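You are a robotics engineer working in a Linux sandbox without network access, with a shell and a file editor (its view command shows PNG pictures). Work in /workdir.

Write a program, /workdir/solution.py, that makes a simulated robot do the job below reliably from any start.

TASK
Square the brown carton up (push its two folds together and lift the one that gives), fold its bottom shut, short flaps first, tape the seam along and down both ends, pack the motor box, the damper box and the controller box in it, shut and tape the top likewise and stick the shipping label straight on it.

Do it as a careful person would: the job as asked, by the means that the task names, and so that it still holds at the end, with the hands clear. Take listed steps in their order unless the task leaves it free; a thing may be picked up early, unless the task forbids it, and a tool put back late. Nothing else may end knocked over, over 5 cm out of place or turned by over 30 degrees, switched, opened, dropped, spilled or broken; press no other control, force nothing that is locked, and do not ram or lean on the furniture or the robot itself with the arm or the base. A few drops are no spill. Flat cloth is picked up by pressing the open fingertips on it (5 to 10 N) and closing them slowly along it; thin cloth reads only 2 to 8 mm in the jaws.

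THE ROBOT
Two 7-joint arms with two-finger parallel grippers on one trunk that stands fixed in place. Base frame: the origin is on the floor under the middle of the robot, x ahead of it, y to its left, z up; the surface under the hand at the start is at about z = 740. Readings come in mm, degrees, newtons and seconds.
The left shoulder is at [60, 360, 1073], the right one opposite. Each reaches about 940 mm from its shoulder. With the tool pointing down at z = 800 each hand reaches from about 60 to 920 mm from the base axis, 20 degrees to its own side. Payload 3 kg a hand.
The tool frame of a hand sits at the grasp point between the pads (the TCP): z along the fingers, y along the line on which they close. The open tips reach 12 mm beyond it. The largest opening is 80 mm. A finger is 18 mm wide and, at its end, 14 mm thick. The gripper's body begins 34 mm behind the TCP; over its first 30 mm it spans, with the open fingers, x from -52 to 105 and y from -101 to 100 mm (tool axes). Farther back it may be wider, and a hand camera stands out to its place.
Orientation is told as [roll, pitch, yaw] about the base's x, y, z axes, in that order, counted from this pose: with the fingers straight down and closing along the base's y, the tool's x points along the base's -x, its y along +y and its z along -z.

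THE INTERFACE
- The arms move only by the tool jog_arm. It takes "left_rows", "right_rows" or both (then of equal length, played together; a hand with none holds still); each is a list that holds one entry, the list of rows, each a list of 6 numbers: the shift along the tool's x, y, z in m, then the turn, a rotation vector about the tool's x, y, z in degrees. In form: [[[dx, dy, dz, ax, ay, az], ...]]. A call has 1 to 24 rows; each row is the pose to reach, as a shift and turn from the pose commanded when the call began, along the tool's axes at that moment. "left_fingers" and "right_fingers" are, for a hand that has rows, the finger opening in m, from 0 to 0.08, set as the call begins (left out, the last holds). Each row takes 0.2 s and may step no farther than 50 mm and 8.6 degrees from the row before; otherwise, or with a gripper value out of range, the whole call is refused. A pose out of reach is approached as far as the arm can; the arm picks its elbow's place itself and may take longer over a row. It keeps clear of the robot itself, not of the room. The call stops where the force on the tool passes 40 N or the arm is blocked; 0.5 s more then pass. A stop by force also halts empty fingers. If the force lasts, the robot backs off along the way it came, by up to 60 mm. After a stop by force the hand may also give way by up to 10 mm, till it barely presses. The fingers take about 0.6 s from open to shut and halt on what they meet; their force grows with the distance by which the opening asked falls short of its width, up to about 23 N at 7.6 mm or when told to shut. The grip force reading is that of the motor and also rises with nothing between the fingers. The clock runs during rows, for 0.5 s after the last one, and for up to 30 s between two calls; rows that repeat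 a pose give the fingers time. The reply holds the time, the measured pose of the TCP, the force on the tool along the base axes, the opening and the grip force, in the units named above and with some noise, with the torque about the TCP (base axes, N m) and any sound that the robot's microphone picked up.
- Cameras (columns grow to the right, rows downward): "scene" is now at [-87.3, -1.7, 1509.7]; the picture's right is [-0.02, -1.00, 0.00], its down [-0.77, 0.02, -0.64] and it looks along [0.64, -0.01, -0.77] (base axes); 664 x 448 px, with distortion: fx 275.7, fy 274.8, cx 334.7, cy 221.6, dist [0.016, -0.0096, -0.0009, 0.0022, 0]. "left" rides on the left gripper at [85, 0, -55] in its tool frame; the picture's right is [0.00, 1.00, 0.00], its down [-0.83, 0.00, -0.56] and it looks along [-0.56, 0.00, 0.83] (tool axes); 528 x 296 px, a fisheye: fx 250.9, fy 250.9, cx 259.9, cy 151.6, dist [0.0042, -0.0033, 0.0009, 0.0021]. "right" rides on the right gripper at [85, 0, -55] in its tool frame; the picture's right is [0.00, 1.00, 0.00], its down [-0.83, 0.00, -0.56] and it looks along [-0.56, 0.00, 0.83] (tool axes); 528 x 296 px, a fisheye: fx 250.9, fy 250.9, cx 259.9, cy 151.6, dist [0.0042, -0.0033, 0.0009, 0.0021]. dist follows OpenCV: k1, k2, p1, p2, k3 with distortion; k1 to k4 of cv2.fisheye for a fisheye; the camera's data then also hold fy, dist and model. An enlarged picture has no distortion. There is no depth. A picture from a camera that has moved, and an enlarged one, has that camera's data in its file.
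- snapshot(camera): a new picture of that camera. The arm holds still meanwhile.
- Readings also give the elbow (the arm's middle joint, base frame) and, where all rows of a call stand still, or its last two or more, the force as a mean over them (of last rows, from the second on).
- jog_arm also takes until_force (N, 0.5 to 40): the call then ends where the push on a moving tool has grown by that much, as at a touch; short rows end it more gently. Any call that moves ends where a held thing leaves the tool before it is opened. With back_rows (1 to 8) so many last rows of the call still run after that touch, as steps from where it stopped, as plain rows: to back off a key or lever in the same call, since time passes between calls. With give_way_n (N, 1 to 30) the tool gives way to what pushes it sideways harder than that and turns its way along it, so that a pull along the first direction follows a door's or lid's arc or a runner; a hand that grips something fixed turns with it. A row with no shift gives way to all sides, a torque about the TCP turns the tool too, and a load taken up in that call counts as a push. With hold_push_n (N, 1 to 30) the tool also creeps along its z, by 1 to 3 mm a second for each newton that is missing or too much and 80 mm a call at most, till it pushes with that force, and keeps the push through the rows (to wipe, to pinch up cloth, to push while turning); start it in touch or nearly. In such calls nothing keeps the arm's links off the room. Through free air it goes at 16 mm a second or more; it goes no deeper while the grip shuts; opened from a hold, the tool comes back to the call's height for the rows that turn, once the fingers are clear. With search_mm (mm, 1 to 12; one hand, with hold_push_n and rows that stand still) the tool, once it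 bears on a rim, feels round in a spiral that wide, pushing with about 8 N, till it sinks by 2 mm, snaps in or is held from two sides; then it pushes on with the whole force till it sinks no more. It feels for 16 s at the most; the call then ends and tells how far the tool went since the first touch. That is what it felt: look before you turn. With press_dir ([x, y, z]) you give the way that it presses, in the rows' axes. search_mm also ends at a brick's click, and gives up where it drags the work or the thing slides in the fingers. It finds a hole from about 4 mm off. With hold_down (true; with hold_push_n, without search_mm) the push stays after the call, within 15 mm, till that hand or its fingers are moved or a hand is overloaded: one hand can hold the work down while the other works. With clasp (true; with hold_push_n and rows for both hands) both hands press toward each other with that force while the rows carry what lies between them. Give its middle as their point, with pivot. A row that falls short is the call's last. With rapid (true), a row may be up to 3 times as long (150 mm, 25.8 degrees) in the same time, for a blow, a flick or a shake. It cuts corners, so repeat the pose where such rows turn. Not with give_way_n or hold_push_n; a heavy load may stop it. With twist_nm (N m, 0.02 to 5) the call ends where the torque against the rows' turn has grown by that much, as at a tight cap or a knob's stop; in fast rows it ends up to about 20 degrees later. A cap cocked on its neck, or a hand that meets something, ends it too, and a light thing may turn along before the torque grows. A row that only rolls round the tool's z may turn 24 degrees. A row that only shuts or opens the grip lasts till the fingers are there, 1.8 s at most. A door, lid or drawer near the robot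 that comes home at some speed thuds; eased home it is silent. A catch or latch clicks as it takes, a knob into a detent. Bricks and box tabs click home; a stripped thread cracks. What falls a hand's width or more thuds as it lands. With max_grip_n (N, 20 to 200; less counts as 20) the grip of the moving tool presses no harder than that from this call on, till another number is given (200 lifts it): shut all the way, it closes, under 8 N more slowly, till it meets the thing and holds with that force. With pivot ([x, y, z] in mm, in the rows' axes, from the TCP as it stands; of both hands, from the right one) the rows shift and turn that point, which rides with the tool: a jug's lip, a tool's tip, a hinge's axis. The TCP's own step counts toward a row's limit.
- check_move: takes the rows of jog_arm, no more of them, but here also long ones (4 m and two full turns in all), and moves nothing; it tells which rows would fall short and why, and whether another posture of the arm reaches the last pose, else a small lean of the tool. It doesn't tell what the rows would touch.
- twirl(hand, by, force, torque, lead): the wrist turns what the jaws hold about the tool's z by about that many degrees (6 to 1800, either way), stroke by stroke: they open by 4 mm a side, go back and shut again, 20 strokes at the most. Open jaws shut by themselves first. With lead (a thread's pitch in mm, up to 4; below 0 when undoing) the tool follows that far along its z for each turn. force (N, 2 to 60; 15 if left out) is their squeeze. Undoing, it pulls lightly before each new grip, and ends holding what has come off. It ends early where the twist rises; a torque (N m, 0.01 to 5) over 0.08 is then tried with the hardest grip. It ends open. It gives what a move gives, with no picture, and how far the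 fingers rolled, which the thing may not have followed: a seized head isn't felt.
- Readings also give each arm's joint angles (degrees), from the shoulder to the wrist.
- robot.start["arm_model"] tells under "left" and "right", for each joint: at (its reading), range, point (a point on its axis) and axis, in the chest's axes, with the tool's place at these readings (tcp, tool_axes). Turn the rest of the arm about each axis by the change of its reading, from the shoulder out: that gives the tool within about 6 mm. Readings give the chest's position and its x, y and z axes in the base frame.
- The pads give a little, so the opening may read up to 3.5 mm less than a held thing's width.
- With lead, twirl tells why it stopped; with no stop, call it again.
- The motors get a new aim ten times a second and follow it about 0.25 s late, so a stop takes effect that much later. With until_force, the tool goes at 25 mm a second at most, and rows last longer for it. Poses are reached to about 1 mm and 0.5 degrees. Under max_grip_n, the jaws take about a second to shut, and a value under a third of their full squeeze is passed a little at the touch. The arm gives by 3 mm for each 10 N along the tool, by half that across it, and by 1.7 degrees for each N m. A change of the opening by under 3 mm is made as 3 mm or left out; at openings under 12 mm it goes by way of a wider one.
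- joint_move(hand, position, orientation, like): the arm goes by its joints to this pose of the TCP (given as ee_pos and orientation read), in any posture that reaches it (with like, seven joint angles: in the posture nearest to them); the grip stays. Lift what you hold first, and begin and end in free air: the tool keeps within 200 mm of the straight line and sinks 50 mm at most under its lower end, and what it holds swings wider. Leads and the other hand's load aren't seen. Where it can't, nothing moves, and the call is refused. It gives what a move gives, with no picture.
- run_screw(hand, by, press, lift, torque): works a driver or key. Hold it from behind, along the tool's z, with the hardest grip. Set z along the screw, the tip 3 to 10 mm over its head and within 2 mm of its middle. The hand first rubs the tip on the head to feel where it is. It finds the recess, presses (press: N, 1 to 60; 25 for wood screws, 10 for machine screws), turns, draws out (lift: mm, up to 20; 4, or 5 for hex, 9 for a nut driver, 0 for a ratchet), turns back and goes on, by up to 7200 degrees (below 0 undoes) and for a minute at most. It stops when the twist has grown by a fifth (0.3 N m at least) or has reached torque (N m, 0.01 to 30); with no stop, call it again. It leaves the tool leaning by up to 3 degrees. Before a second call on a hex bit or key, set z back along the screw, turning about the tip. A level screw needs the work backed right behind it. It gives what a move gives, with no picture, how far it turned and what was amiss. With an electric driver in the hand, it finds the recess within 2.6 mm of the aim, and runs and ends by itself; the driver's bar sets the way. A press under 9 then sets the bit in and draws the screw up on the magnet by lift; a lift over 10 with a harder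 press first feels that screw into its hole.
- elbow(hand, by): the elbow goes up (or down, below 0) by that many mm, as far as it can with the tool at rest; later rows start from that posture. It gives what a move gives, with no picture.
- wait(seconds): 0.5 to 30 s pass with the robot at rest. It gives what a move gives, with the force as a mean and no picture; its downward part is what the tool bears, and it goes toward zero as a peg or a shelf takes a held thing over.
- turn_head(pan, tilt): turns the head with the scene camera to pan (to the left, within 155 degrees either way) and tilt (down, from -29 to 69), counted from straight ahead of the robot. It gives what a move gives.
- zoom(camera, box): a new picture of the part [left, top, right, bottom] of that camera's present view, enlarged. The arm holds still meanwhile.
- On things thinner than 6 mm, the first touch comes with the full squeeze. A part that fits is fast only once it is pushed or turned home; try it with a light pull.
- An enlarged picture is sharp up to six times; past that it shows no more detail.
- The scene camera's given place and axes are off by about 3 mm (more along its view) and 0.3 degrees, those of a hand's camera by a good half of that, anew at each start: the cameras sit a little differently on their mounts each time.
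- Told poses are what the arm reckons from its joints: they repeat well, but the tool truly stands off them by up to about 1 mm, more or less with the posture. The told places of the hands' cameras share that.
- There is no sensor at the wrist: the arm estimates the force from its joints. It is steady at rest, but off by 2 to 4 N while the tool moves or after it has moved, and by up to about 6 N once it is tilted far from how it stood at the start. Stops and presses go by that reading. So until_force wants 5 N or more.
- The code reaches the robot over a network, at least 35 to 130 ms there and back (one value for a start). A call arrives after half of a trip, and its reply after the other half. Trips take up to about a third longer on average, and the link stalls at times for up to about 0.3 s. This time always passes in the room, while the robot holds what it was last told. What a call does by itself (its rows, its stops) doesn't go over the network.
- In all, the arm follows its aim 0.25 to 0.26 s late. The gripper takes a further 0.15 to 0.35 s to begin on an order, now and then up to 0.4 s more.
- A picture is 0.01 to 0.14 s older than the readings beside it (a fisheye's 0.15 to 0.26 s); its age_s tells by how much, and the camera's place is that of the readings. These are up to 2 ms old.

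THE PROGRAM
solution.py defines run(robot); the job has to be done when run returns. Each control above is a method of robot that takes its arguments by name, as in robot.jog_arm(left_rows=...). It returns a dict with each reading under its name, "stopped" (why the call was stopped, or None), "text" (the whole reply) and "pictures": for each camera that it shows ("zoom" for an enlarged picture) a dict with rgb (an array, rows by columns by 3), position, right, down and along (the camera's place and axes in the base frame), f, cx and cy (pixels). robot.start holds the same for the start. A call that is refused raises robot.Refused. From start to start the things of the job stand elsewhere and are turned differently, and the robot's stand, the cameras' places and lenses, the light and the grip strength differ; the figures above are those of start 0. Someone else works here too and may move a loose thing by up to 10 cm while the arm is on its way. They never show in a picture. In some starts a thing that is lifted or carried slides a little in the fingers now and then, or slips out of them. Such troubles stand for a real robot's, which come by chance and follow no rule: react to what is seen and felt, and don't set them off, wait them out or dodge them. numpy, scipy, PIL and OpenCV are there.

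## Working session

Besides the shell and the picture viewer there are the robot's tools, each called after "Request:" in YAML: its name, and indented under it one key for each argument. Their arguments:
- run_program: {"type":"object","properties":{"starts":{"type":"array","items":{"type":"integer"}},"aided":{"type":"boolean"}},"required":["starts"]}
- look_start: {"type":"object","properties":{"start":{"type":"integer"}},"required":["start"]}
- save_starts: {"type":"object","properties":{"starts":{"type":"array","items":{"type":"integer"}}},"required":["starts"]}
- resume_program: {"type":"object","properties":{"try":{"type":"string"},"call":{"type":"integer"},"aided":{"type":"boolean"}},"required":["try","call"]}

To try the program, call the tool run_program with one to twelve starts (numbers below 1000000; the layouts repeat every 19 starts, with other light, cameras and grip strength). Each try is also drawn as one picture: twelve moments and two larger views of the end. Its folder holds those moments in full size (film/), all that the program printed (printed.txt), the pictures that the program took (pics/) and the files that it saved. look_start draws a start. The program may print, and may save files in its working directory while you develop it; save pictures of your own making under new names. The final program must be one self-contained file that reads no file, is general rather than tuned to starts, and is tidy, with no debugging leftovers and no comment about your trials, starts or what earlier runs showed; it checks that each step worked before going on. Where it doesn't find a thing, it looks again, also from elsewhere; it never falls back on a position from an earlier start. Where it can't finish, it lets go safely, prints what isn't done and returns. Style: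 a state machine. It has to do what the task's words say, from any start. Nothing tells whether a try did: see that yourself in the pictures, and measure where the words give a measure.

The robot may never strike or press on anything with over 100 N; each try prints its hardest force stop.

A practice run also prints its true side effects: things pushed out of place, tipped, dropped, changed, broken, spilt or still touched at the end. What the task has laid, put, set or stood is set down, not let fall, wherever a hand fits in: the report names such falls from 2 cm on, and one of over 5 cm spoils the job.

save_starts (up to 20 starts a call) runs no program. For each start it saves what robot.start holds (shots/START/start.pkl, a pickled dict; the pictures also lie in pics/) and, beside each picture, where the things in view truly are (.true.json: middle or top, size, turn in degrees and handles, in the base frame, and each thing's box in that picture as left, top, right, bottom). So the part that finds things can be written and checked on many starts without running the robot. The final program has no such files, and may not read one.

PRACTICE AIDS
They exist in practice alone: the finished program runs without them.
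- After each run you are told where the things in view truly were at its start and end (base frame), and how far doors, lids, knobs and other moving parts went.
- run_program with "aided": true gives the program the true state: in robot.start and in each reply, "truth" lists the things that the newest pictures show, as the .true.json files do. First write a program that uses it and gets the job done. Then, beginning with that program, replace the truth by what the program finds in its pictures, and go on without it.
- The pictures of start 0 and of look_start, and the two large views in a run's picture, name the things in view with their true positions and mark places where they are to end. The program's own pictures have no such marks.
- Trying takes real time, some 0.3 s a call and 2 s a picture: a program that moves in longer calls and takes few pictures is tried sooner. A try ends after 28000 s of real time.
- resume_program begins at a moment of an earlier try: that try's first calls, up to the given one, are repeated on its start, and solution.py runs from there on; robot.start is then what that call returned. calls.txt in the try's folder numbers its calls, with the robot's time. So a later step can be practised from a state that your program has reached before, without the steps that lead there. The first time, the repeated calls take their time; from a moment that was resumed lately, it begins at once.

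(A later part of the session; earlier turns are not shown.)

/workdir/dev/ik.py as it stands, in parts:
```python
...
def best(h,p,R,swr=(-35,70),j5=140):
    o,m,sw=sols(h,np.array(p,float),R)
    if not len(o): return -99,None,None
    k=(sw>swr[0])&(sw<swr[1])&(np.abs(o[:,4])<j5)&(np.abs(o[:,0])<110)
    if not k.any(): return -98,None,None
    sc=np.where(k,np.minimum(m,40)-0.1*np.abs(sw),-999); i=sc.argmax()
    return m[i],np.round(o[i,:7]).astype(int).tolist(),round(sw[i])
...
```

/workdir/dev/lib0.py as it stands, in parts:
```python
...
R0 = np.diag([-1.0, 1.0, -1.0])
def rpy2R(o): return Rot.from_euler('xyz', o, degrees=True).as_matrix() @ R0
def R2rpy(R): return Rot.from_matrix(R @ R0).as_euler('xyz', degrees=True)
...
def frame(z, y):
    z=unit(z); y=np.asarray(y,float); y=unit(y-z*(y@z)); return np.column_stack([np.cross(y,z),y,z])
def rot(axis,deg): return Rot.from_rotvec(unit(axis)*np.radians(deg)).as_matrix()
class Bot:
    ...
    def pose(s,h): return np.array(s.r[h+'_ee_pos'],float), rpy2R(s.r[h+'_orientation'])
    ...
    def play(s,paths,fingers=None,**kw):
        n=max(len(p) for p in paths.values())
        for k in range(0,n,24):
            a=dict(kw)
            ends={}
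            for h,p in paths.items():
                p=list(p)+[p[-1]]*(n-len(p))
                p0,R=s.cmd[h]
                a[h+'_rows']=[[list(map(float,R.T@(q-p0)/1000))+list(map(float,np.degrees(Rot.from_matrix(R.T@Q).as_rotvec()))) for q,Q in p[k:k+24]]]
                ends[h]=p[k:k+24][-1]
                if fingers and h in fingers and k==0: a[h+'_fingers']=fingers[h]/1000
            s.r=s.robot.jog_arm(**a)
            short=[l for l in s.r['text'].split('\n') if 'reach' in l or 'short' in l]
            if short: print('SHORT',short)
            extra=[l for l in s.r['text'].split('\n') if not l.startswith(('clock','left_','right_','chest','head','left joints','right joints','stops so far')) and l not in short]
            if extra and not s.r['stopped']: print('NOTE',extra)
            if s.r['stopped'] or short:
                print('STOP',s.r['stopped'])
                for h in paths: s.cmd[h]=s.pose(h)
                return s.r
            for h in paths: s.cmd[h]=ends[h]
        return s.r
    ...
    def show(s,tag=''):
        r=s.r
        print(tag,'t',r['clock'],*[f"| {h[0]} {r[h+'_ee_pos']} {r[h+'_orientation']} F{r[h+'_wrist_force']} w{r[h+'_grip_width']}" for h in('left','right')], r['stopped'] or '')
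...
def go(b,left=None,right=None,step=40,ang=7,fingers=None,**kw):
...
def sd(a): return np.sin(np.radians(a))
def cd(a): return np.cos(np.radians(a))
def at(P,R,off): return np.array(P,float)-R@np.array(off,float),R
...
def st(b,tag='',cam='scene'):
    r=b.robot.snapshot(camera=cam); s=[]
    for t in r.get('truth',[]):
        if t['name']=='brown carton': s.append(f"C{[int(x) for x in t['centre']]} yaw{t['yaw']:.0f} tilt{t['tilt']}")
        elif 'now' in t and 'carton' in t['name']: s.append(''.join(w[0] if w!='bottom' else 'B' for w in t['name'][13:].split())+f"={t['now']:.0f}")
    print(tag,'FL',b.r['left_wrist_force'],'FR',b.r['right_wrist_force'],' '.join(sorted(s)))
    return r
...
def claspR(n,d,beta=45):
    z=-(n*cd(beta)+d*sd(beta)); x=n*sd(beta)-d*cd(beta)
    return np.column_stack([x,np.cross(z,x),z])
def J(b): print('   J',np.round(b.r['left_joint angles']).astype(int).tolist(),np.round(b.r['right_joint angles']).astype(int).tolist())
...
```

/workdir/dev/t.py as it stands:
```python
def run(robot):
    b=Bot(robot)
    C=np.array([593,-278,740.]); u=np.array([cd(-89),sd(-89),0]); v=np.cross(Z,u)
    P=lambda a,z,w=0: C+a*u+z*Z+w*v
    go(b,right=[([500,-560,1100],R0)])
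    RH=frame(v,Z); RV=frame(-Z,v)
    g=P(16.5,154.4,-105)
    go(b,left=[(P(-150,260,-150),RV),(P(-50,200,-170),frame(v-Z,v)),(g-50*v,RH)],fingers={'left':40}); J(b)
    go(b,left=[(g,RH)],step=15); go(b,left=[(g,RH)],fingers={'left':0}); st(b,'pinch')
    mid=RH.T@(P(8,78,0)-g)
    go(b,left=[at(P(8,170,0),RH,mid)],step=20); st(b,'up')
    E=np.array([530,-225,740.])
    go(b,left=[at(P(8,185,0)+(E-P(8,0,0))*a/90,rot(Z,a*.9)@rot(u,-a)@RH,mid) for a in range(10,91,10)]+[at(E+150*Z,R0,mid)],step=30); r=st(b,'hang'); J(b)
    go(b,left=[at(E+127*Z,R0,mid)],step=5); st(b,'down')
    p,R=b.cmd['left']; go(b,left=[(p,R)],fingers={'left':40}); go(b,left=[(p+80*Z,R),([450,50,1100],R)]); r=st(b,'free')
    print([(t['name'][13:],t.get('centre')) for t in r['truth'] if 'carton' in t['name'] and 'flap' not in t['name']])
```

```bash
cd /workdir; cat > dev/dry.py <<'EOF'
import sys,pickle,importlib.util,numpy as np
sys.path.insert(0,'/workdir/dev')
from lib0 import rpy2R,R2rpy,Rot,R0
import ik
def box(x,y,z,n=3): return [(a,b,c) for a in np.linspace(*x,2) for b in np.linspace(*y,n) for c in np.linspace(*z,2)]
HAND=np.array(box((-20,20),(-101,101),(-34,-70),9)+box((-30,30),(-90,90),(-70,-100),7)+box((-52,-30),(-13,13),(-45,-85),2)+[(x,y,z) for y in(-14,14) for x,z in((75,-58),(95,-45),(110,-65),(88,-80))]+[(48*np.cos(a),48*np.sin(a),z) for a in np.arange(0,6.28,.785) for z in(-110,-160,-210,-260)])
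class Fake:
    class Refused(Exception): pass
    def __init__(s,start,left=None,right=None):
        s.start=pickle.load(open(f'/workdir/shots/{start}/start.pkl','rb')); s.n=0
        s.P={h:(np.array(s.start[h+'_ee_pos']),rpy2R(s.start[h+'_orientation'])) for h in('left','right')}; s.w={'left':80,'right':80}
    def rd(s):
        r={'clock':0,'stopped':None,'text':'','truth':[],'pictures':s.start['pictures']}
        for h,(p,R) in s.P.items():
            r.update({h+'_ee_pos':list(p),h+'_orientation':list(R2rpy(R)),h+'_wrist_force':[0,0,0],h+'_moment':[0,0,0],h+'_grip_width':s.w[h],h+'_joint angles':[0]*7,h+'_elbow':[0]*3})
        return r
    def jog_arm(s,**k):
        s.n+=1
        import traceback; ln=[f.lineno for f in traceback.extract_stack() if f.filename.endswith('t.py')]
        for h in('left','right'):
            if h+'_rows' in k:
                p,R=s.P[h]; ms=[];zs=[]
                for r in k[h+'_rows'][0]:
                    q=p+R@np.array(r[:3])*1000; Q=R@Rot.from_rotvec(np.radians(r[3:])).as_matrix()
                    ms.append(ik.best(h,q,Q)); zs.append((HAND@Q.T+q)[:,2].min())
                s.P[h]=(q,Q); i=int(np.argmin([m[0] for m in ms]))
                if ms[i][0]<18 or min(zs)<765: print(f'DRY line {ln} {h} margin {ms[i][0]:.0f} row {i+1}/{len(ms)} {ms[i][1]} sw {ms[i][2]} zmin {min(zs):.0f}')
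        return s.rd()
    def snapshot(s,**k): return s.rd()
    def wait(s,**k): return s.rd()
    def zoom(s,**k): return {'pictures':{'zoom':s.start['pictures']['scene']}}
if __name__=='__main__':
    g={}; exec(compile(open('/workdir/dev/lib0.py').read(),'lib0','exec'),g)
    for k in('st','FF','J','sz','hand_zoom'): g[k]=lambda *a,**k:{'truth':[]}
    g['Bot'].show=g['Bot'].snap=lambda *a,**k:None
    exec(compile(open('/workdir/dev/t.py').read(),'t.py','exec'),g); g['run'](Fake(int(sys.argv[1])))
EOF
python - <<'EOF'
s=open('/workdir/dev/lib0.py').read()
s=s.replace("""                for h in paths: s.cmd[h]=s.pose(h)
""","""                for h in paths: s.cmd[h]=s.pose(h)
                if 'until_force' not in kw: s.show(); J(s); st(s); raise SystemExit
""")
open('/workdir/dev/lib0.py','w').write(s)
s=open('/workdir/dev/t.py').read()
a=s.index("    go(b,left=[at(P(8,185,0)"); e=s.index("    go(b,left=[at(E+127")
s=s[:a]+"""    T0=b.cmd['left'][0]; T1=at(E+185*Z,R0,mid)[0]
    W=[]
    for a in range(10,91,10):
        R=rot(Z,a*.99)@rot(u,-a)@RH; T=T0+(T1-T0)*a/90; T[2]=740+185-(R@mid)[2]; W.append((T,R))
    go(b,left=W+[at(E+150*Z,R0,mid)],step=30); r=st(b,'hang'); J(b)
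"""+s[e:]
open('/workdir/dev/t.py','w').write(s)
EOF
python dev/dry.py 5; cat dev/lib0.py dev/t.py > solution.py
```

```text
NOTE ['']
NOTE ['']
NOTE ['']
NOTE ['']
NOTE ['']
NOTE ['']
DRY line [17] left margin 15 row 16/24 [60, 50, 2, 49, -34, 98, 25] sw 1 zmin 898
NOTE ['']
NOTE ['']
NOTE ['']
NOTE ['']
NOTE ['']
[]
```

```bash
cd /workdir; sed -i "s/'text':''/'text':'clock'/" dev/dry.py
```

```text
(no output)
```

Request:
resume_program:
  try: "017_start5"
  call: 25
  aided: true

```text
start 5: the program ran to its end; ended at 64 s after 15 calls; force stops 0; side effects: none; picture: runs/027_start5/film.png
truly, at the start (base frame, mm): brown carton middle [605.0, -264.0, 742.0], turned -85.0 degrees; motor box middle [489.0, -48.0, 765.0], turned 121.0 degrees; brown carton inside top [561.0, -268.0, 818.0], turned -85.0 degrees; damper box middle [478.0, 47.0, 757.0], turned 40.0 degrees; controller box middle [583.0, 98.0, 755.0], turned 84.0 degrees; shipping label middle [697.0, -33.0, 815.0], turned -106.0 degrees; brown carton back bottom flap middle [529.0, -421.0, 751.0], turned to 0.0 degrees (shut 90.0, open 0.0); brown carton back wall middle [618.0, -414.0, 751.0], turned to 178.0 degrees (shut 90.0, open 0.0); brown carton front bottom flap middle [517.0, -272.0, 742.0], turned to 0.0 degrees (shut 90.0, open 0.0); landing cloth middle [545.0, 239.0, 760.0], its own corners [[571.0, 339.0, 741.0], [606.0, 260.0, 756.0], [576.0, 188.0, 782.0], [428.0, 276.0, 741.0]], 23% lying open; brown carton left bottom flap middle [518.0, -236.0, 748.0], turned to 0.0 degrees (shut 90.0, open 0.0); brown carton back top flap middle [706.0, -406.0, 751.0], turned to 0.0 degrees (shut 90.0, open 0.0); brown carton left wall middle [603.0,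 -229.0, 748.0], turned to 2.0 degrees (shut 90.0, open 0.0); brown carton front top flap middle [694.0, -257.0, 742.0], turned to 0.0 degrees (shut 90.0, open 0.0); label feeder middle [723.0, -40.0, 777.0], turned -106.0 degrees; brown carton left top flap middle [687.0, -222.0, 748.0], turned to 0.0 degrees (shut 90.0, open 0.0)
truly, at the end (base frame, mm): brown carton middle [517.0, -300.0, 866.0], turned 1.0 degrees; motor box middle [489.0, -48.0, 765.0], turned 121.0 degrees; brown carton inside top [516.0, -223.0, 911.0], turned 1.0 degrees; damper box middle [478.0, 47.0, 757.0], turned 40.0 degrees; controller box middle [583.0, 98.0, 755.0], turned 84.0 degrees; shipping label middle [694.0, -22.0, 815.0], turned -112.0 degrees; brown carton back bottom flap middle [538.0, -148.0, 955.0], turned to -0.1 degrees (shut 90.0, open 0.0); brown carton front bottom flap middle [517.0, -299.0, 955.0], turned to 1.2 degrees (shut 90.0, open 0.0); brown carton left bottom flap middle [416.0, -225.0, 951.0], turned to 0.0 degrees (shut 90.0, open 0.0); brown carton back wall middle [538.0, -148.0, 866.0], turned to 98.8 degrees (shut 90.0, open 0.0); brown carton left wall middle [416.0, -225.0, 866.0], turned to 81.2 degrees (shut 90.0, open 0.0); brown carton right bottom flap middle [640.0, -223.0, 951.0], turned to 0.0 degrees (shut 90.0, open 0.0); red tape gun middle [603.0, -654.0, 769.0], turned 11.0 degrees; brown carton back top flap middle [538.0, -147.0, 778.0], turned to -0.8 degrees (shut 90.0, open 0.0); landing cloth middle [545.0, 239.0, 760.0], its own corners [[571.0, 339.0, 741.0], [606.0, 260.0, 756.0], [576.0, 188.0, 782.0], [428.0, 276.0, 741.0]], 23% lying open; brown carton right wall middle [640.0, -223.0, 866.0], turned to 81.2 degrees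 (shut 90.0, open 0.0)
truly, parts that move: brown carton back bottom flap turns from 90 (shut) to 0 (open) degrees: 0 at the start, -2.3 to 1.4 on the way, -0.1 at the end; brown carton back wall turns from 90 (shut) to 0 (open) degrees: 178 at the start, 96.3 to 178 on the way, 98.8 at the end; brown carton front bottom flap turns from 90 (shut) to 0 (open) degrees: 0 at the start, 0 to 1.2 on the way, 1.2 at the end; brown carton left bottom flap turns from 90 (shut) to 0 (open) degrees: 0 at the start, 0 to 0 on the way, 0 at the end; brown carton back top flap turns from 90 (shut) to 0 (open) degrees: 0 at the start, -1.3 to 0 on the way, -0.8 at the end; brown carton left wall turns from 90 (shut) to 0 (open) degrees: 2 at the start, 2 to 83.7 on the way, 81.2 at the end; brown carton front top flap turns from 90 (shut) to 0 (open) degrees: 0 at the start, 0 to 0 on the way, 0 at the end; brown carton left top flap turns from 90 (shut) to 0 (open) degrees: 0 at the start, 0 to 1.6 on the way, 1.6 at the end
   J [73, 55, 2, 83, -103, 81, 48] [-5, -12, -18, 127, -4, 65, -21]
pinch FL [-0.6, -2.9, 1.4] FR [-0.6, -1.1, 0.1] C[593, -278, 742] yaw-89 tilt0 bBf=0 btf=-1 bw=96 fBf=1 lBf=0 ltf=2 lw=84 rBf=0 rw=84
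up FL [-0.1, -3.1, -0.7] FR [-0.7, -1.1, -0.1] C[589, -278, 831] yaw-88 tilt2 bBf=1 btf=-1 bw=96 fBf=1 lBf=0 ltf=2 lw=84 rBf=0 rw=84
hang FL [1.4, -1.2, -0.4] FR [-1.1, -1.4, 0.1] C[520, -298, 883] yaw0 tilt88 bBf=-2 btf=-1 bw=97 fBf=1 lBf=0 ltf=2 lw=83 rBf=0 rtf=-0 rw=83
   J [26, 33, 26, 86, -15, 64, 55] [-5, -12, -18, 127, -4, 65, -21]
down FL [0.1, 0.6, 2.2] FR [-1.1, -1.4, -0.1] C[518, -301, 867] yaw0 tilt90 bBf=-0 btf=-1 bw=98 fBf=1 lBf=0 ltf=2 lw=82 rBf=0 rtf=-0 rw=82
free FL [0.5, -1.6, 0.5] FR [-1.2, -2.0, -0.4] C[517, -300, 866] yaw1 tilt90 bBf=-0 btf=-1 bw=99 fBf=1 lBf=0 lw=81 rBf=0 rw=81
[('', [517.0, -300.0, 866.0]), ('inside', None), ('back wall', [538.0, -148.0, 866.0]), ('left wall', [416.0, -225.0, 866.0]), ('right wall', [640.0, -223.0, 866.0])]
```

```bash
cd /workdir; tail -1 runs/027_start5/calls.txt; cat > dev/t.py <<'EOF'
def run(robot):
    b=Bot(robot)
    r=robot.snapshot(camera='scene')
    print([(t['name'][13:],t['pivot'],t['axis']) for t in r['truth'] if 'bottom' in t['name']])
    M=np.array([528,-224,916.5])
    go(b,right=[([520,-450,1100],frame(-Z,-X))],fingers={'right':0})
    for s in (1,-1):
        n=s*np.array([cd(-8),sd(-8),0]); t=np.cross(Z,n)*s
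        R=frame(-Z*cd(27)-t*sd(27),-n*s)
        H=M+s*110*np.array([1,.01,0])-22*t
        def F(x,z): return at(H+x*n+z*Z,R,[-7.5,0,12.3])
        go(b,right=[F(2,130),F(2,80)])
        go(b,right=[F(2,69)],step=3); st(b,'press')
        go(b,right=[F(2-72*sd(a)+d,72*cd(a)-p) for a,d,p in((10,0,3),(20,1,3),(30,3,2.5),(40,8,2))],step=6); st(b,40)
        go(b,right=[F(-r*sd(a)+3.5*cd(a)+14,r*cd(a)+3.5*sd(a)) for a,r in((55,62),(70,56),(88,52))]+[F(-r*sd(a)+3.5*cd(a)-14,r*cd(a)+3.5*sd(a)) for a,r in((100,32),(118,36))],step=6); st(b,118)
        go(b,right=[F(-45,20),F(-45,130)],step=20); st(b,'rel')
EOF
python dev/dry.py 5; cat dev/lib0.py dev/t.py > solution.py
```

```text
40 63.6 s snapshot
[]
```

Request:
resume_program:
  try: "027_start5"
  call: 39
  aided: true

```text
start 5: the program ran to its end; ended at 90 s after 20 calls; force stops 0; side effects: none; picture: runs/028_start5/film.png
truly, at the start (base frame, mm): brown carton middle [605.0, -264.0, 742.0], turned -85.0 degrees; motor box middle [489.0, -48.0, 765.0], turned 121.0 degrees; brown carton inside top [561.0, -268.0, 818.0], turned -85.0 degrees; damper box middle [478.0, 47.0, 757.0], turned 40.0 degrees; controller box middle [583.0, 98.0, 755.0], turned 84.0 degrees; shipping label middle [697.0, -33.0, 815.0], turned -106.0 degrees; brown carton back bottom flap middle [529.0, -421.0, 751.0], turned to 0.0 degrees (shut 90.0, open 0.0); brown carton back wall middle [618.0, -414.0, 751.0], turned to 178.0 degrees (shut 90.0, open 0.0); brown carton front bottom flap middle [517.0, -272.0, 742.0], turned to 0.0 degrees (shut 90.0, open 0.0); landing cloth middle [545.0, 239.0, 760.0], its own corners [[571.0, 339.0, 741.0], [606.0, 260.0, 756.0], [576.0, 188.0, 782.0],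 [428.0, 276.0, 741.0]], 23% lying open; brown carton left bottom flap middle [518.0, -236.0, 748.0], turned to 0.0 degrees (shut 90.0, open 0.0); brown carton back top flap middle [706.0, -406.0, 751.0], turned to 0.0 degrees (shut 90.0, open 0.0); brown carton left wall middle [603.0, -229.0, 748.0], turned to 2.0 degrees (shut 90.0, open 0.0); brown carton front top flap middle [694.0, -257.0, 742.0], turned to 0.0 degrees (shut 90.0, open 0.0); label feeder middle [723.0, -40.0, 777.0], turned -106.0 degrees; brown carton left top flap middle [687.0, -222.0, 748.0], turned to 0.0 degrees (shut 90.0, open 0.0)
truly, at the end (base frame, mm): brown carton middle [516.0, -289.0, 866.0], turned -6.0 degrees; motor box middle [489.0, -48.0, 765.0], turned 121.0 degrees; brown carton inside top [524.0, -213.0, 911.0], turned -6.0 degrees; damper box middle [478.0, 47.0, 757.0], turned 40.0 degrees; controller box middle [583.0, 98.0, 755.0], turned 84.0 degrees; shipping label middle [694.0, -22.0, 815.0], turned -112.0 degrees; brown carton front bottom flap middle [516.0, -289.0, 955.0], turned to -1.0 degrees (shut 90.0, open 0.0); brown carton left bottom flap middle [447.0, -206.0, 936.0], turned to 53.1 degrees (shut 90.0, open 0.0); brown carton back bottom flap middle [541.0, -136.0, 955.0], turned to -1.4 degrees (shut 90.0, open 0.0); brown carton right bottom flap middle [609.0, -220.0, 936.0], turned to 53.2 degrees (shut 90.0, open 0.0); brown carton left wall middle [417.0, -201.0, 866.0], turned to 86.8 degrees (shut 90.0, open 0.0); brown carton back wall middle [540.0, -137.0, 866.0], turned to 93.2 degrees (shut 90.0, open 0.0); brown carton right wall middle [639.0, -225.0, 866.0], turned to 86.8 degrees (shut 90.0, open 0.0); brown carton left top flap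 middle [418.0, -201.0, 782.0], turned to 1.5 degrees (shut 90.0, open 0.0); brown carton front top flap middle [516.0, -288.0, 778.0], turned to 0.8 degrees (shut 90.0, open 0.0); brown carton back top flap middle [540.0, -138.0, 778.0], turned to 1.2 degrees (shut 90.0, open 0.0)
truly, parts that move: brown carton back bottom flap turns from 90 (shut) to 0 (open) degrees: 0 at the start, -2.9 to 1.4 on the way, -1.4 at the end; brown carton back wall turns from 90 (shut) to 0 (open) degrees: 178 at the start, 92.6 to 178 on the way, 93.2 at the end; brown carton front bottom flap turns from 90 (shut) to 0 (open) degrees: 0 at the start, -1 to 1.2 on the way, -1 at the end; brown carton left bottom flap turns from 90 (shut) to 0 (open) degrees: 0 at the start, 0 to 106.1 on the way, 53.1 at the end; brown carton back top flap turns from 90 (shut) to 0 (open) degrees: 0 at the start, -1.3 to 1.5 on the way, 1.2 at the end; brown carton left wall turns from 90 (shut) to 0 (open) degrees: 2 at the start, 2 to 87.4 on the way, 86.8 at the end; brown carton front top flap turns from 90 (shut) to 0 (open) degrees: 0 at the start, 0 to 1.8 on the way, 0.8 at the end; brown carton left top flap turns from 90 (shut) to 0 (open) degrees: 0 at the start, 0 to 1.6 on the way, 1.5 at the end
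[('back bottom flap', [538.0, -148.0, 917.0], [1.0, 0.01, 0.0]), ('front bottom flap', [517.0, -300.0, 917.0], [-1.0, -0.01, 0.0]), ('left bottom flap', [416.0, -225.0, 913.0], [0.14, 0.99, 0.0]), ('right bottom flap', [640.0, -223.0, 913.0], [-0.14, -0.99, 0.0])]
press FL [0.1, -0.3, -0.8] FR [-1.9, 2.1, 9.6] C[518, -300, 867] yaw1 tilt90 bBf=-0 btf=-0 bw=99 fBf=1 ftf=2 lBf=0 lw=81 rBf=-0 rtf=-0 rw=81
40 FL [0.1, -0.5, -0.8] FR [-2.0, 4.0, 10.3] C[524, -297, 871] yaw-1 tilt90 bBf=-3 btf=-0 bw=97 fBf=1 lBf=0 ltf=2 lw=83 rBf=40 rtf=-0 rw=83
118 FL [0.3, -0.2, -0.6] FR [-2.2, 2.5, 5.1] C[539, -291, 882] yaw-6 tilt90 bBf=-2 btf=0 bw=93 fBf=1 lBf=0 ltf=2 lw=87 rBf=107 rw=87
rel FL [0.3, -1.6, -0.4] FR [-0.5, 2.3, 1.1] C[518, -289, 866] yaw-5 tilt90 bBf=-1 btf=0 bw=93 fBf=1 ftf=1 lBf=-0 lw=87 rBf=54 rtf=-0 rw=87
press FL [0.2, -0.8, 0.2] FR [-1.6, 1.0, 13.5] bBf=-1 btf=1 bw=93 fBf=1 lBf=1 ltf=2 lw=87 rBf=53 rtf=-0 rw=87
40 FL [0.1, -0.6, 0.4] FR [0.3, 2.9, 7.9] bBf=-1 btf=2 bw=93 fBf=0 lBf=44 ltf=2 lw=87 rBf=53 rtf=-0 rw=87
118 FL [-0.1, -0.4, -0.1] FR [1.5, 2.3, 5.8] C[498, -286, 880] yaw-6 tilt90 bBf=-1 btf=1 bw=93 fBf=-1 lBf=106 ltf=2 lw=87 rBf=82 rtf=-0 rw=87
rel FL [-0.4, -0.6, 0.2] FR [-0.8, 2.5, 0.9] C[516, -289, 866] yaw-6 tilt90 bBf=-1 btf=1 bw=93 fBf=-1 lBf=53 ltf=2 lw=87 rBf=53 rtf=-0 rw=87
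```

```bash
cd /workdir; tail -1 runs/028_start5/calls.txt; cat > dev/t.py <<'EOF'
def run(robot):
    b=Bot(robot)
    M=np.array([528,-213,917.]); e=np.array([cd(-6),sd(-6),0]); n=np.cross(Z,e)
    def F(s,x,z): return at(M+s*n*(76.7+x)+z*Z,claspR(s*n,Z,50),[-7.8,0,10.8])
    def both(W,**k): go(b,left=[F(1,*w) for w in W],right=[F(-1,*w) for w in W],**k)
    A=lambda a,r:(-r*sd(a)+2*cd(a),r*cd(a)+2*sd(a))
    both([(60,150),(20,62)],fingers={'left':60,'right':60})
    for a in (10,20,35,50,70,88):
        both([A(a,62-a/10)],step=4); st(b,a)
EOF
python dev/dry.py 5; cat dev/lib0.py dev/t.py > solution.py
```

```text
59 90.5 s snapshot
```

Request:
resume_program:
  try: "028_start5"
  call: 58
  aided: true

```text
start 5: the program ran to its end; ended at 98 s after 5 calls; force stops 1, the hardest at 40 N; side effects: ship carton back bottom is still touched; ship carton front bottom is still touched; picture: runs/029_start5/film.png
truly, at the start (base frame, mm): brown carton middle [605.0, -264.0, 742.0], turned -85.0 degrees; motor box middle [489.0, -48.0, 765.0], turned 121.0 degrees; brown carton inside top [561.0, -268.0, 818.0], turned -85.0 degrees; damper box middle [478.0, 47.0, 757.0], turned 40.0 degrees; controller box middle [583.0, 98.0, 755.0], turned 84.0 degrees; shipping label middle [697.0, -33.0, 815.0], turned -106.0 degrees; brown carton back bottom flap middle [529.0, -421.0, 751.0], turned to 0.0 degrees (shut 90.0, open 0.0); brown carton back wall middle [618.0, -414.0, 751.0], turned to 178.0 degrees (shut 90.0, open 0.0); brown carton front bottom flap middle [517.0, -272.0, 742.0], turned to 0.0 degrees (shut 90.0, open 0.0); landing cloth middle [545.0, 239.0, 760.0], its own corners [[571.0, 339.0, 741.0], [606.0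, 260.0, 756.0], [576.0, 188.0, 782.0], [428.0, 276.0, 741.0]], 23% lying open; brown carton left bottom flap middle [518.0, -236.0, 748.0], turned to 0.0 degrees (shut 90.0, open 0.0); brown carton back top flap middle [706.0, -406.0, 751.0], turned to 0.0 degrees (shut 90.0, open 0.0); brown carton left wall middle [603.0, -229.0, 748.0], turned to 2.0 degrees (shut 90.0, open 0.0); brown carton front top flap middle [694.0, -257.0, 742.0], turned to 0.0 degrees (shut 90.0, open 0.0); label feeder middle [723.0, -40.0, 777.0], turned -106.0 degrees; brown carton left top flap middle [687.0, -222.0, 748.0], turned to 0.0 degrees (shut 90.0, open 0.0)
truly, at the end (base frame, mm): brown carton middle [518.0, -289.0, 867.0], turned -6.0 degrees; motor box middle [489.0, -48.0, 765.0], turned 121.0 degrees; brown carton inside top [527.0, -212.0, 911.0], turned -6.0 degrees; damper box middle [478.0, 47.0, 757.0], turned 40.0 degrees; controller box middle [583.0, 98.0, 755.0], turned 84.0 degrees; shipping label middle [694.0, -22.0, 815.0], turned -112.0 degrees; brown carton back bottom flap middle [535.0, -139.0, 955.0], turned to 4.3 degrees (shut 90.0, open 0.0); brown carton front bottom flap middle [519.0, -286.0, 955.0], turned to 4.3 degrees (shut 90.0, open 0.0); brown carton back wall middle [535.0, -136.0, 866.0], turned to 90.1 degrees (shut 90.0, open 0.0); brown carton right bottom flap middle [607.0, -221.0, 936.0], turned to 53.2 degrees (shut 90.0, open 0.0); brown carton left bottom flap middle [446.0, -204.0, 936.0], turned to 53.1 degrees (shut 90.0, open 0.0); brown carton right wall middle [638.0, -224.0, 867.0], turned to 89.9 degrees (shut 90.0, open 0.0); brown carton left wall middle [415.0, -200.0, 867.0], turned to 89.9 degrees (shut 90.0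, open 0.0); brown carton back top flap middle [535.0, -137.0, 778.0], turned to 1.6 degrees (shut 90.0, open 0.0); brown carton front top flap middle [518.0, -288.0, 778.0], turned to 0.9 degrees (shut 90.0, open 0.0); brown carton right top flap middle [638.0, -225.0, 782.0], turned to -0.0 degrees (shut 90.0, open 0.0)
truly, parts that move: brown carton back bottom flap turns from 90 (shut) to 0 (open) degrees: 0 at the start, -2.9 to 4.4 on the way, 4.3 at the end; brown carton back wall turns from 90 (shut) to 0 (open) degrees: 178 at the start, 90.1 to 178 on the way, 90.1 at the end; brown carton front bottom flap turns from 90 (shut) to 0 (open) degrees: 0 at the start, -1 to 4.4 on the way, 4.3 at the end; brown carton left bottom flap turns from 90 (shut) to 0 (open) degrees: 0 at the start, 0 to 106.1 on the way, 53.1 at the end; brown carton back top flap turns from 90 (shut) to 0 (open) degrees: 0 at the start, -0.8 to 1.6 on the way, 1.6 at the end; brown carton left wall turns from 90 (shut) to 0 (open) degrees: 2 at the start, 2 to 89.9 on the way, 89.9 at the end; brown carton front top flap turns from 90 (shut) to 0 (open) degrees: 0 at the start, 0 to 1.8 on the way, 0.9 at the end; brown carton left top flap turns from 90 (shut) to 0 (open) degrees: 0 at the start, 0 to 1.5 on the way, 1.5 at the end
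10 FL [0.3, 17.2, 2.4] FR [-1.5, -19.0, -0.1] C[518, -289, 866] yaw-6 tilt90 bBf=4 btf=1 bw=90 fBf=4 ftf=1 lBf=53 lw=90 rBf=53 rtf=-0 rw=90
STOP stopped in row 3 (right hand): the force on the tool passed its limit at 40 N (the readings are from after the stop); the commanded pose is now the measured one
 t 98.3 | l [544.8, -124.7, 978.3] [-0.4, -39.2, -95.8] F[-1.7, 3.2, 1.1] w60.1 | r [521.0, -301.2, 980.4] [-0.1, -39.1, 84.0] F[-0.4, -4.5, -0.7] w60.3 stopped in row 3 (right hand): the force on the tool passed its limit at 40 N (the readings are from after the stop); the commanded pose is now the measured one
   J [23, 24, 20, 109, 46, 34, -92] [39, -7, -42, 142, 47, 51, -120]
 FL [-1.7, 3.2, 1.1] FR [-0.4, -4.5, -0.7] C[518, -289, 867] yaw-6 tilt90 bBf=4 btf=2 bw=90 fBf=4 ftf=1 lBf=53 lw=90 rBf=53 rtf=-0 rw=90
```

```bash
cd /workdir; ls; ls runs | tail -5; cat dev/lib0.py; echo ------; cat dev/t.py
```

```text
dev
pics
runs
shots
solution.py
start0
tmp
025_start5
026_start5
027_start5
028_start5
029_start5
import numpy as np, cv2, json
from scipy.spatial.transform import Rotation as Rot
from PIL import Image
R0 = np.diag([-1.0, 1.0, -1.0])
def rpy2R(o): return Rot.from_euler('xyz', o, degrees=True).as_matrix() @ R0
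def R2rpy(R): return Rot.from_matrix(R @ R0).as_euler('xyz', degrees=True)
def unit(v): v=np.asarray(v,float); return v/np.linalg.norm(v)
def frame(z, y):
    z=unit(z); y=np.asarray(y,float); y=unit(y-z*(y@z)); return np.column_stack([np.cross(y,z),y,z])
def rot(axis,deg): return Rot.from_rotvec(unit(axis)*np.radians(deg)).as_matrix()
class Bot:
    def __init__(s, robot):
        s.robot=robot; s.r=robot.start if 'left_ee_pos' in robot.start else robot.wait(seconds=0.5)
        s.cmd={h:s.pose(h) for h in ('left','right')}
    def pose(s,h): return np.array(s.r[h+'_ee_pos'],float), rpy2R(s.r[h+'_orientation'])
    def force(s,h): return np.array(s.r[h+'_wrist_force'],float)
    def interp(s,a,b,step=40,ang=7):
        rv=Rot.from_matrix(a[1].T@b[1]).as_rotvec()
        n=max(1,int(np.ceil(max(np.linalg.norm(b[0]-a[0])/step,np.degrees(np.linalg.norm(rv))/ang))))
        return n,rv
    def play(s,paths,fingers=None,**kw):
        n=max(len(p) for p in paths.values())
        for k in range(0,n,24):
            a=dict(kw)
            ends={}
            for h,p in paths.items():
                p=list(p)+[p[-1]]*(n-len(p))
                p0,R=s.cmd[h]
                a[h+'_rows']=[[list(map(float,R.T@(q-p0)/1000))+list(map(float,np.degrees(Rot.from_matrix(R.T@Q).as_rotvec()))) for q,Q in p[k:k+24]]]
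                ends[h]=p[k:k+24][-1]
                if fingers and h in fingers and k==0: a[h+'_fingers']=fingers[h]/1000
            s.r=s.robot.jog_arm(**a)
            short=[l for l in s.r['text'].split('\n') if 'reach' in l or 'short' in l]
            if short: print('SHORT',short)
            extra=[l for l in s.r['text'].split('\n') if not l.startswith(('clock','left_','right_','chest','head','left joints','right joints','stops so far')) and l not in short]
            if extra and not s.r['stopped']: print('NOTE',extra)
            if s.r['stopped'] or short:
                print('STOP',s.r['stopped'])
                for h in paths: s.cmd[h]=s.pose(h)
                if 'until_force' not in kw: s.show(); J(s); st(s); raise SystemExit
                return s.r
            for h in paths: s.cmd[h]=ends[h]
        return s.r
    def move(s,left=None,right=None,step=40,ang=7,fingers=None,**kw):
        T={h:t for h,t in (('left',left),('right',right)) if t is not None}
        T={h:(np.array(t[0],float), s.cmd[h][1] if t[1] is None else t[1]) for h,t in T.items()}
        n=max(s.interp(s.cmd[h],T[h],step,ang)[0] for h in T)
        paths={}
        for h in T:
            a=s.cmd[h]; rv=s.interp(a,T[h])[1]
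            paths[h]=[(a[0]+(T[h][0]-a[0])*k/n, a[1]@Rot.from_rotvec(rv*k/n).as_matrix()) for k in range(1,n+1)]
        return s.play(paths,fingers,**kw)
    def show(s,tag=''):
        r=s.r
        print(tag,'t',r['clock'],*[f"| {h[0]} {r[h+'_ee_pos']} {r[h+'_orientation']} F{r[h+'_wrist_force']} w{r[h+'_grip_width']}" for h in('left','right')], r['stopped'] or '')
    def save(s,p,name):
        Image.fromarray(p['rgb']).save(name+'.png')
        json.dump({k:(v.tolist() if hasattr(v,'tolist') else v) for k,v in p.items() if k!='rgb'},open(name+'.json','w'))
    def zoom(s,cam,box,name):
        r=s.robot.zoom(camera=cam,box=[int(x) for x in box]); s.save(r['pictures']['zoom'],name); return r
    def snap(s,cam,name):
        r=s.robot.snapshot(camera=cam); s.save(r['pictures'][cam],name); return r
    def look(s,h,cam_pos,target,up):
        """put the hand camera at cam_pos looking at the target; `up` ~ tool +x"""
        al=unit(np.array(target,float)-cam_pos); u=unit(np.array(up,float)-al*(np.array(up,float)@al))
        C=np.column_stack([np.cross(-u,al),-u,al])
        Ct=np.column_stack([[0,1,0],unit([-.827,0,-.562]),unit([-.562,0,.827])])
        R=C@Ct.T
        return np.array(cam_pos,float)-R@np.array([85,0,-55.]),R
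def thing(r,name):
    for t in r.get('truth',[]):
        if t['name']==name: return t
def carton_state(b,cam='scene'):
    r=b.robot.snapshot(camera=cam)
    s=[]
    for t in r.get('truth',[]):
        if t['name']=='brown carton': s.append(f"C{t['centre']} yaw{t['yaw']} tilt{t['tilt']}")
        elif 'now' in t: s.append(f"{t['name'][13:]}={t['now']}")
    print('   STATE','; '.join(sorted(s)))
    return r
Z=np.array([0,0,1.])
def wall(b,cam='scene'):
    r=b.robot.snapshot(camera=cam)
    c=thing(r,'brown carton'); w=thing(r,'brown carton back wall'); l=thing(r,'brown carton left wall')
    print('    ',c and (c['centre'],c['yaw'],c['tilt']), w and (w['now'],w['pivot']), l and l['now'])
    return r
X=np.array([1.,0,0]); Y=np.array([0,1.,0])
def scene_zoom(b,P,half,name):
    c=b.robot.start['pictures']['scene']; d=np.array(P)-c['position']; z=d@c['along']
    x=c['f']*(d@c['right'])/z+c['cx']; y=c['f']*(d@c['down'])/z+c['cy']; h=c['f']*half/z
    return b.zoom('scene',(max(0,x-1.48*h),max(0,y-h),min(663,x+1.48*h),min(447,y+h)),name)
ROLL=np.array([-(141.5+42),-50+18,0])
def gp(pr,psi):
    x=Z*np.cos(np.radians(psi))-X*np.sin(np.radians(psi))
    Q=np.column_stack([x,np.cross(Y,x),Y]); return np.array(pr,float)-Q@ROLL,Q
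def hand_zoom(b,h,P,half,name):
    p,R=b.pose(h); d=R.T@(np.array(P,float)-p)-[85,0,-55]
    x,y,z=d[1],d@[-.827,0,-.562],d@[-.562,0,.827]; r=np.hypot(x,y)+1e-9; t=np.arctan2(r,z)
    cx=260+251*t*x/r; cy=151+251*t*y/r; k=251*half/np.linalg.norm(d)
    return b.zoom(h,(max(0,cx-k),max(0,cy-k),min(527,cx+k),min(295,cy+k)),name)
def go(b,left=None,right=None,step=40,ang=7,fingers=None,**kw):
    W={h:list(w) for h,w in (('left',left),('right',right)) if w is not None}
    n=max(len(w) for w in W.values()); paths={h:[] for h in W}; cur={h:b.cmd[h] for h in W}
    for i in range(n):
        T={h:W[h][min(i,len(W[h])-1)] for h in W}
        T={h:(np.array(t[0],float),cur[h][1] if t[1] is None else t[1]) for h,t in T.items()}
        m=max(b.interp(cur[h],T[h],step,ang)[0] for h in W)
        for h in W:
            a=cur[h]; rv=b.interp(a,T[h])[1]
            paths[h]+=[(a[0]+(T[h][0]-a[0])*k/m,a[1]@Rot.from_rotvec(rv*k/m).as_matrix()) for k in range(1,m+1)]
        cur=T
    return b.play(paths,fingers,**kw)
def sd(a): return np.sin(np.radians(a))
def cd(a): return np.cos(np.radians(a))
def at(P,R,off): return np.array(P,float)-R@np.array(off,float),R
def FF(b,tag=''):
    print(tag,'t',b.r['clock'],'FL',b.r['left_wrist_force'],'FR',b.r['right_wrist_force'])
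def st(b,tag='',cam='scene'):
    r=b.robot.snapshot(camera=cam); s=[]
    for t in r.get('truth',[]):
        if t['name']=='brown carton': s.append(f"C{[int(x) for x in t['centre']]} yaw{t['yaw']:.0f} tilt{t['tilt']}")
        elif 'now' in t and 'carton' in t['name']: s.append(''.join(w[0] if w!='bottom' else 'B' for w in t['name'][13:].split())+f"={t['now']:.0f}")
    print(tag,'FL',b.r['left_wrist_force'],'FR',b.r['right_wrist_force'],' '.join(sorted(s)))
    return r
def sz(b,P,half,name):
    c=b.robot.snapshot(camera='scene')['pictures']['scene']; d=np.array(P)-c['position']; z=d@c['along']
    x=c['f']*(d@c['right'])/z+c['cx']; y=c['f']*(d@c['down'])/z+c['cy']; h=c['f']*half/z
    return b.zoom('scene',(max(0,x-1.48*h),max(0,y-h),min(663,x+1.48*h),min(447,y+h)),name)
def claspR(n,d,beta=45):
    z=-(n*cd(beta)+d*sd(beta)); x=n*sd(beta)-d*cd(beta)
    return np.column_stack([x,np.cross(z,x),z])
def J(b): print('   J',np.round(b.r['left_joint angles']).astype(int).tolist(),np.round(b.r['right_joint angles']).astype(int).tolist())
def flip(b,M,n,half,grip,z1,M1,a0=62,lift=185,w=60):
    """M carton centre, n left normal, grip=(toward robot, up) offset"""
    f=np.cross(n,Z)
    def hands(Mc,a,gap):
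        Q=rot(n,a); d=Q@(Z*cd(a0)-f*sd(a0)); g=Mc+Q@(-f*grip[0]+Z*grip[1])
        return [at(g+s*n*(half+gap),claspR(s*n,d),[-9,0,12]) for s in (1,-1)]
    def run(W,**k): return go(b,left=[x[0] for x in W],right=[x[1] for x in W],**k)
    run([hands(M+150*Z,0,40),hands(M+40*Z,0,25),hands(M,0,15)],fingers={'left':w,'right':w}); J(b)
    run([hands(M,0,-3.5)],step=4); st(b,'clasp')
    up=np.array([M[0],M[1],740+lift]); up1=np.array([M1[0],M1[1],740+lift])
    run([hands(up,0,-3.5)]+[hands(up+(up1-up)*a/90,a,-3.5) for a in range(10,91,10)],step=25,ang=6); st(b,'turned'); J(b)
    E=np.array([M1[0],M1[1],z1])
    run([hands(E+8*Z,90,-3.5)],step=20); run([hands(E,90,-3.5)],step=4); st(b,'down')
    run([hands(E,90,12)],step=5); run([hands(E+30*Z,90,40),hands(E+150*Z,50,60)]); st(b,'free')
------
def run(robot):
    b=Bot(robot)
    M=np.array([528,-213,917.]); e=np.array([cd(-6),sd(-6),0]); n=np.cross(Z,e)
    def F(s,x,z): return at(M+s*n*(76.7+x)+z*Z,claspR(s*n,Z,50),[-7.8,0,10.8])
    def both(W,**k): go(b,left=[F(1,*w) for w in W],right=[F(-1,*w) for w in W],**k)
    A=lambda a,r:(-r*sd(a)+2*cd(a),r*cd(a)+2*sd(a))
    both([(60,150),(20,62)],fingers={'left':60,'right':60})
    for a in (10,20,35,50,70,88):
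        both([A(a,62-a/10)],step=4); st(b,a)
```

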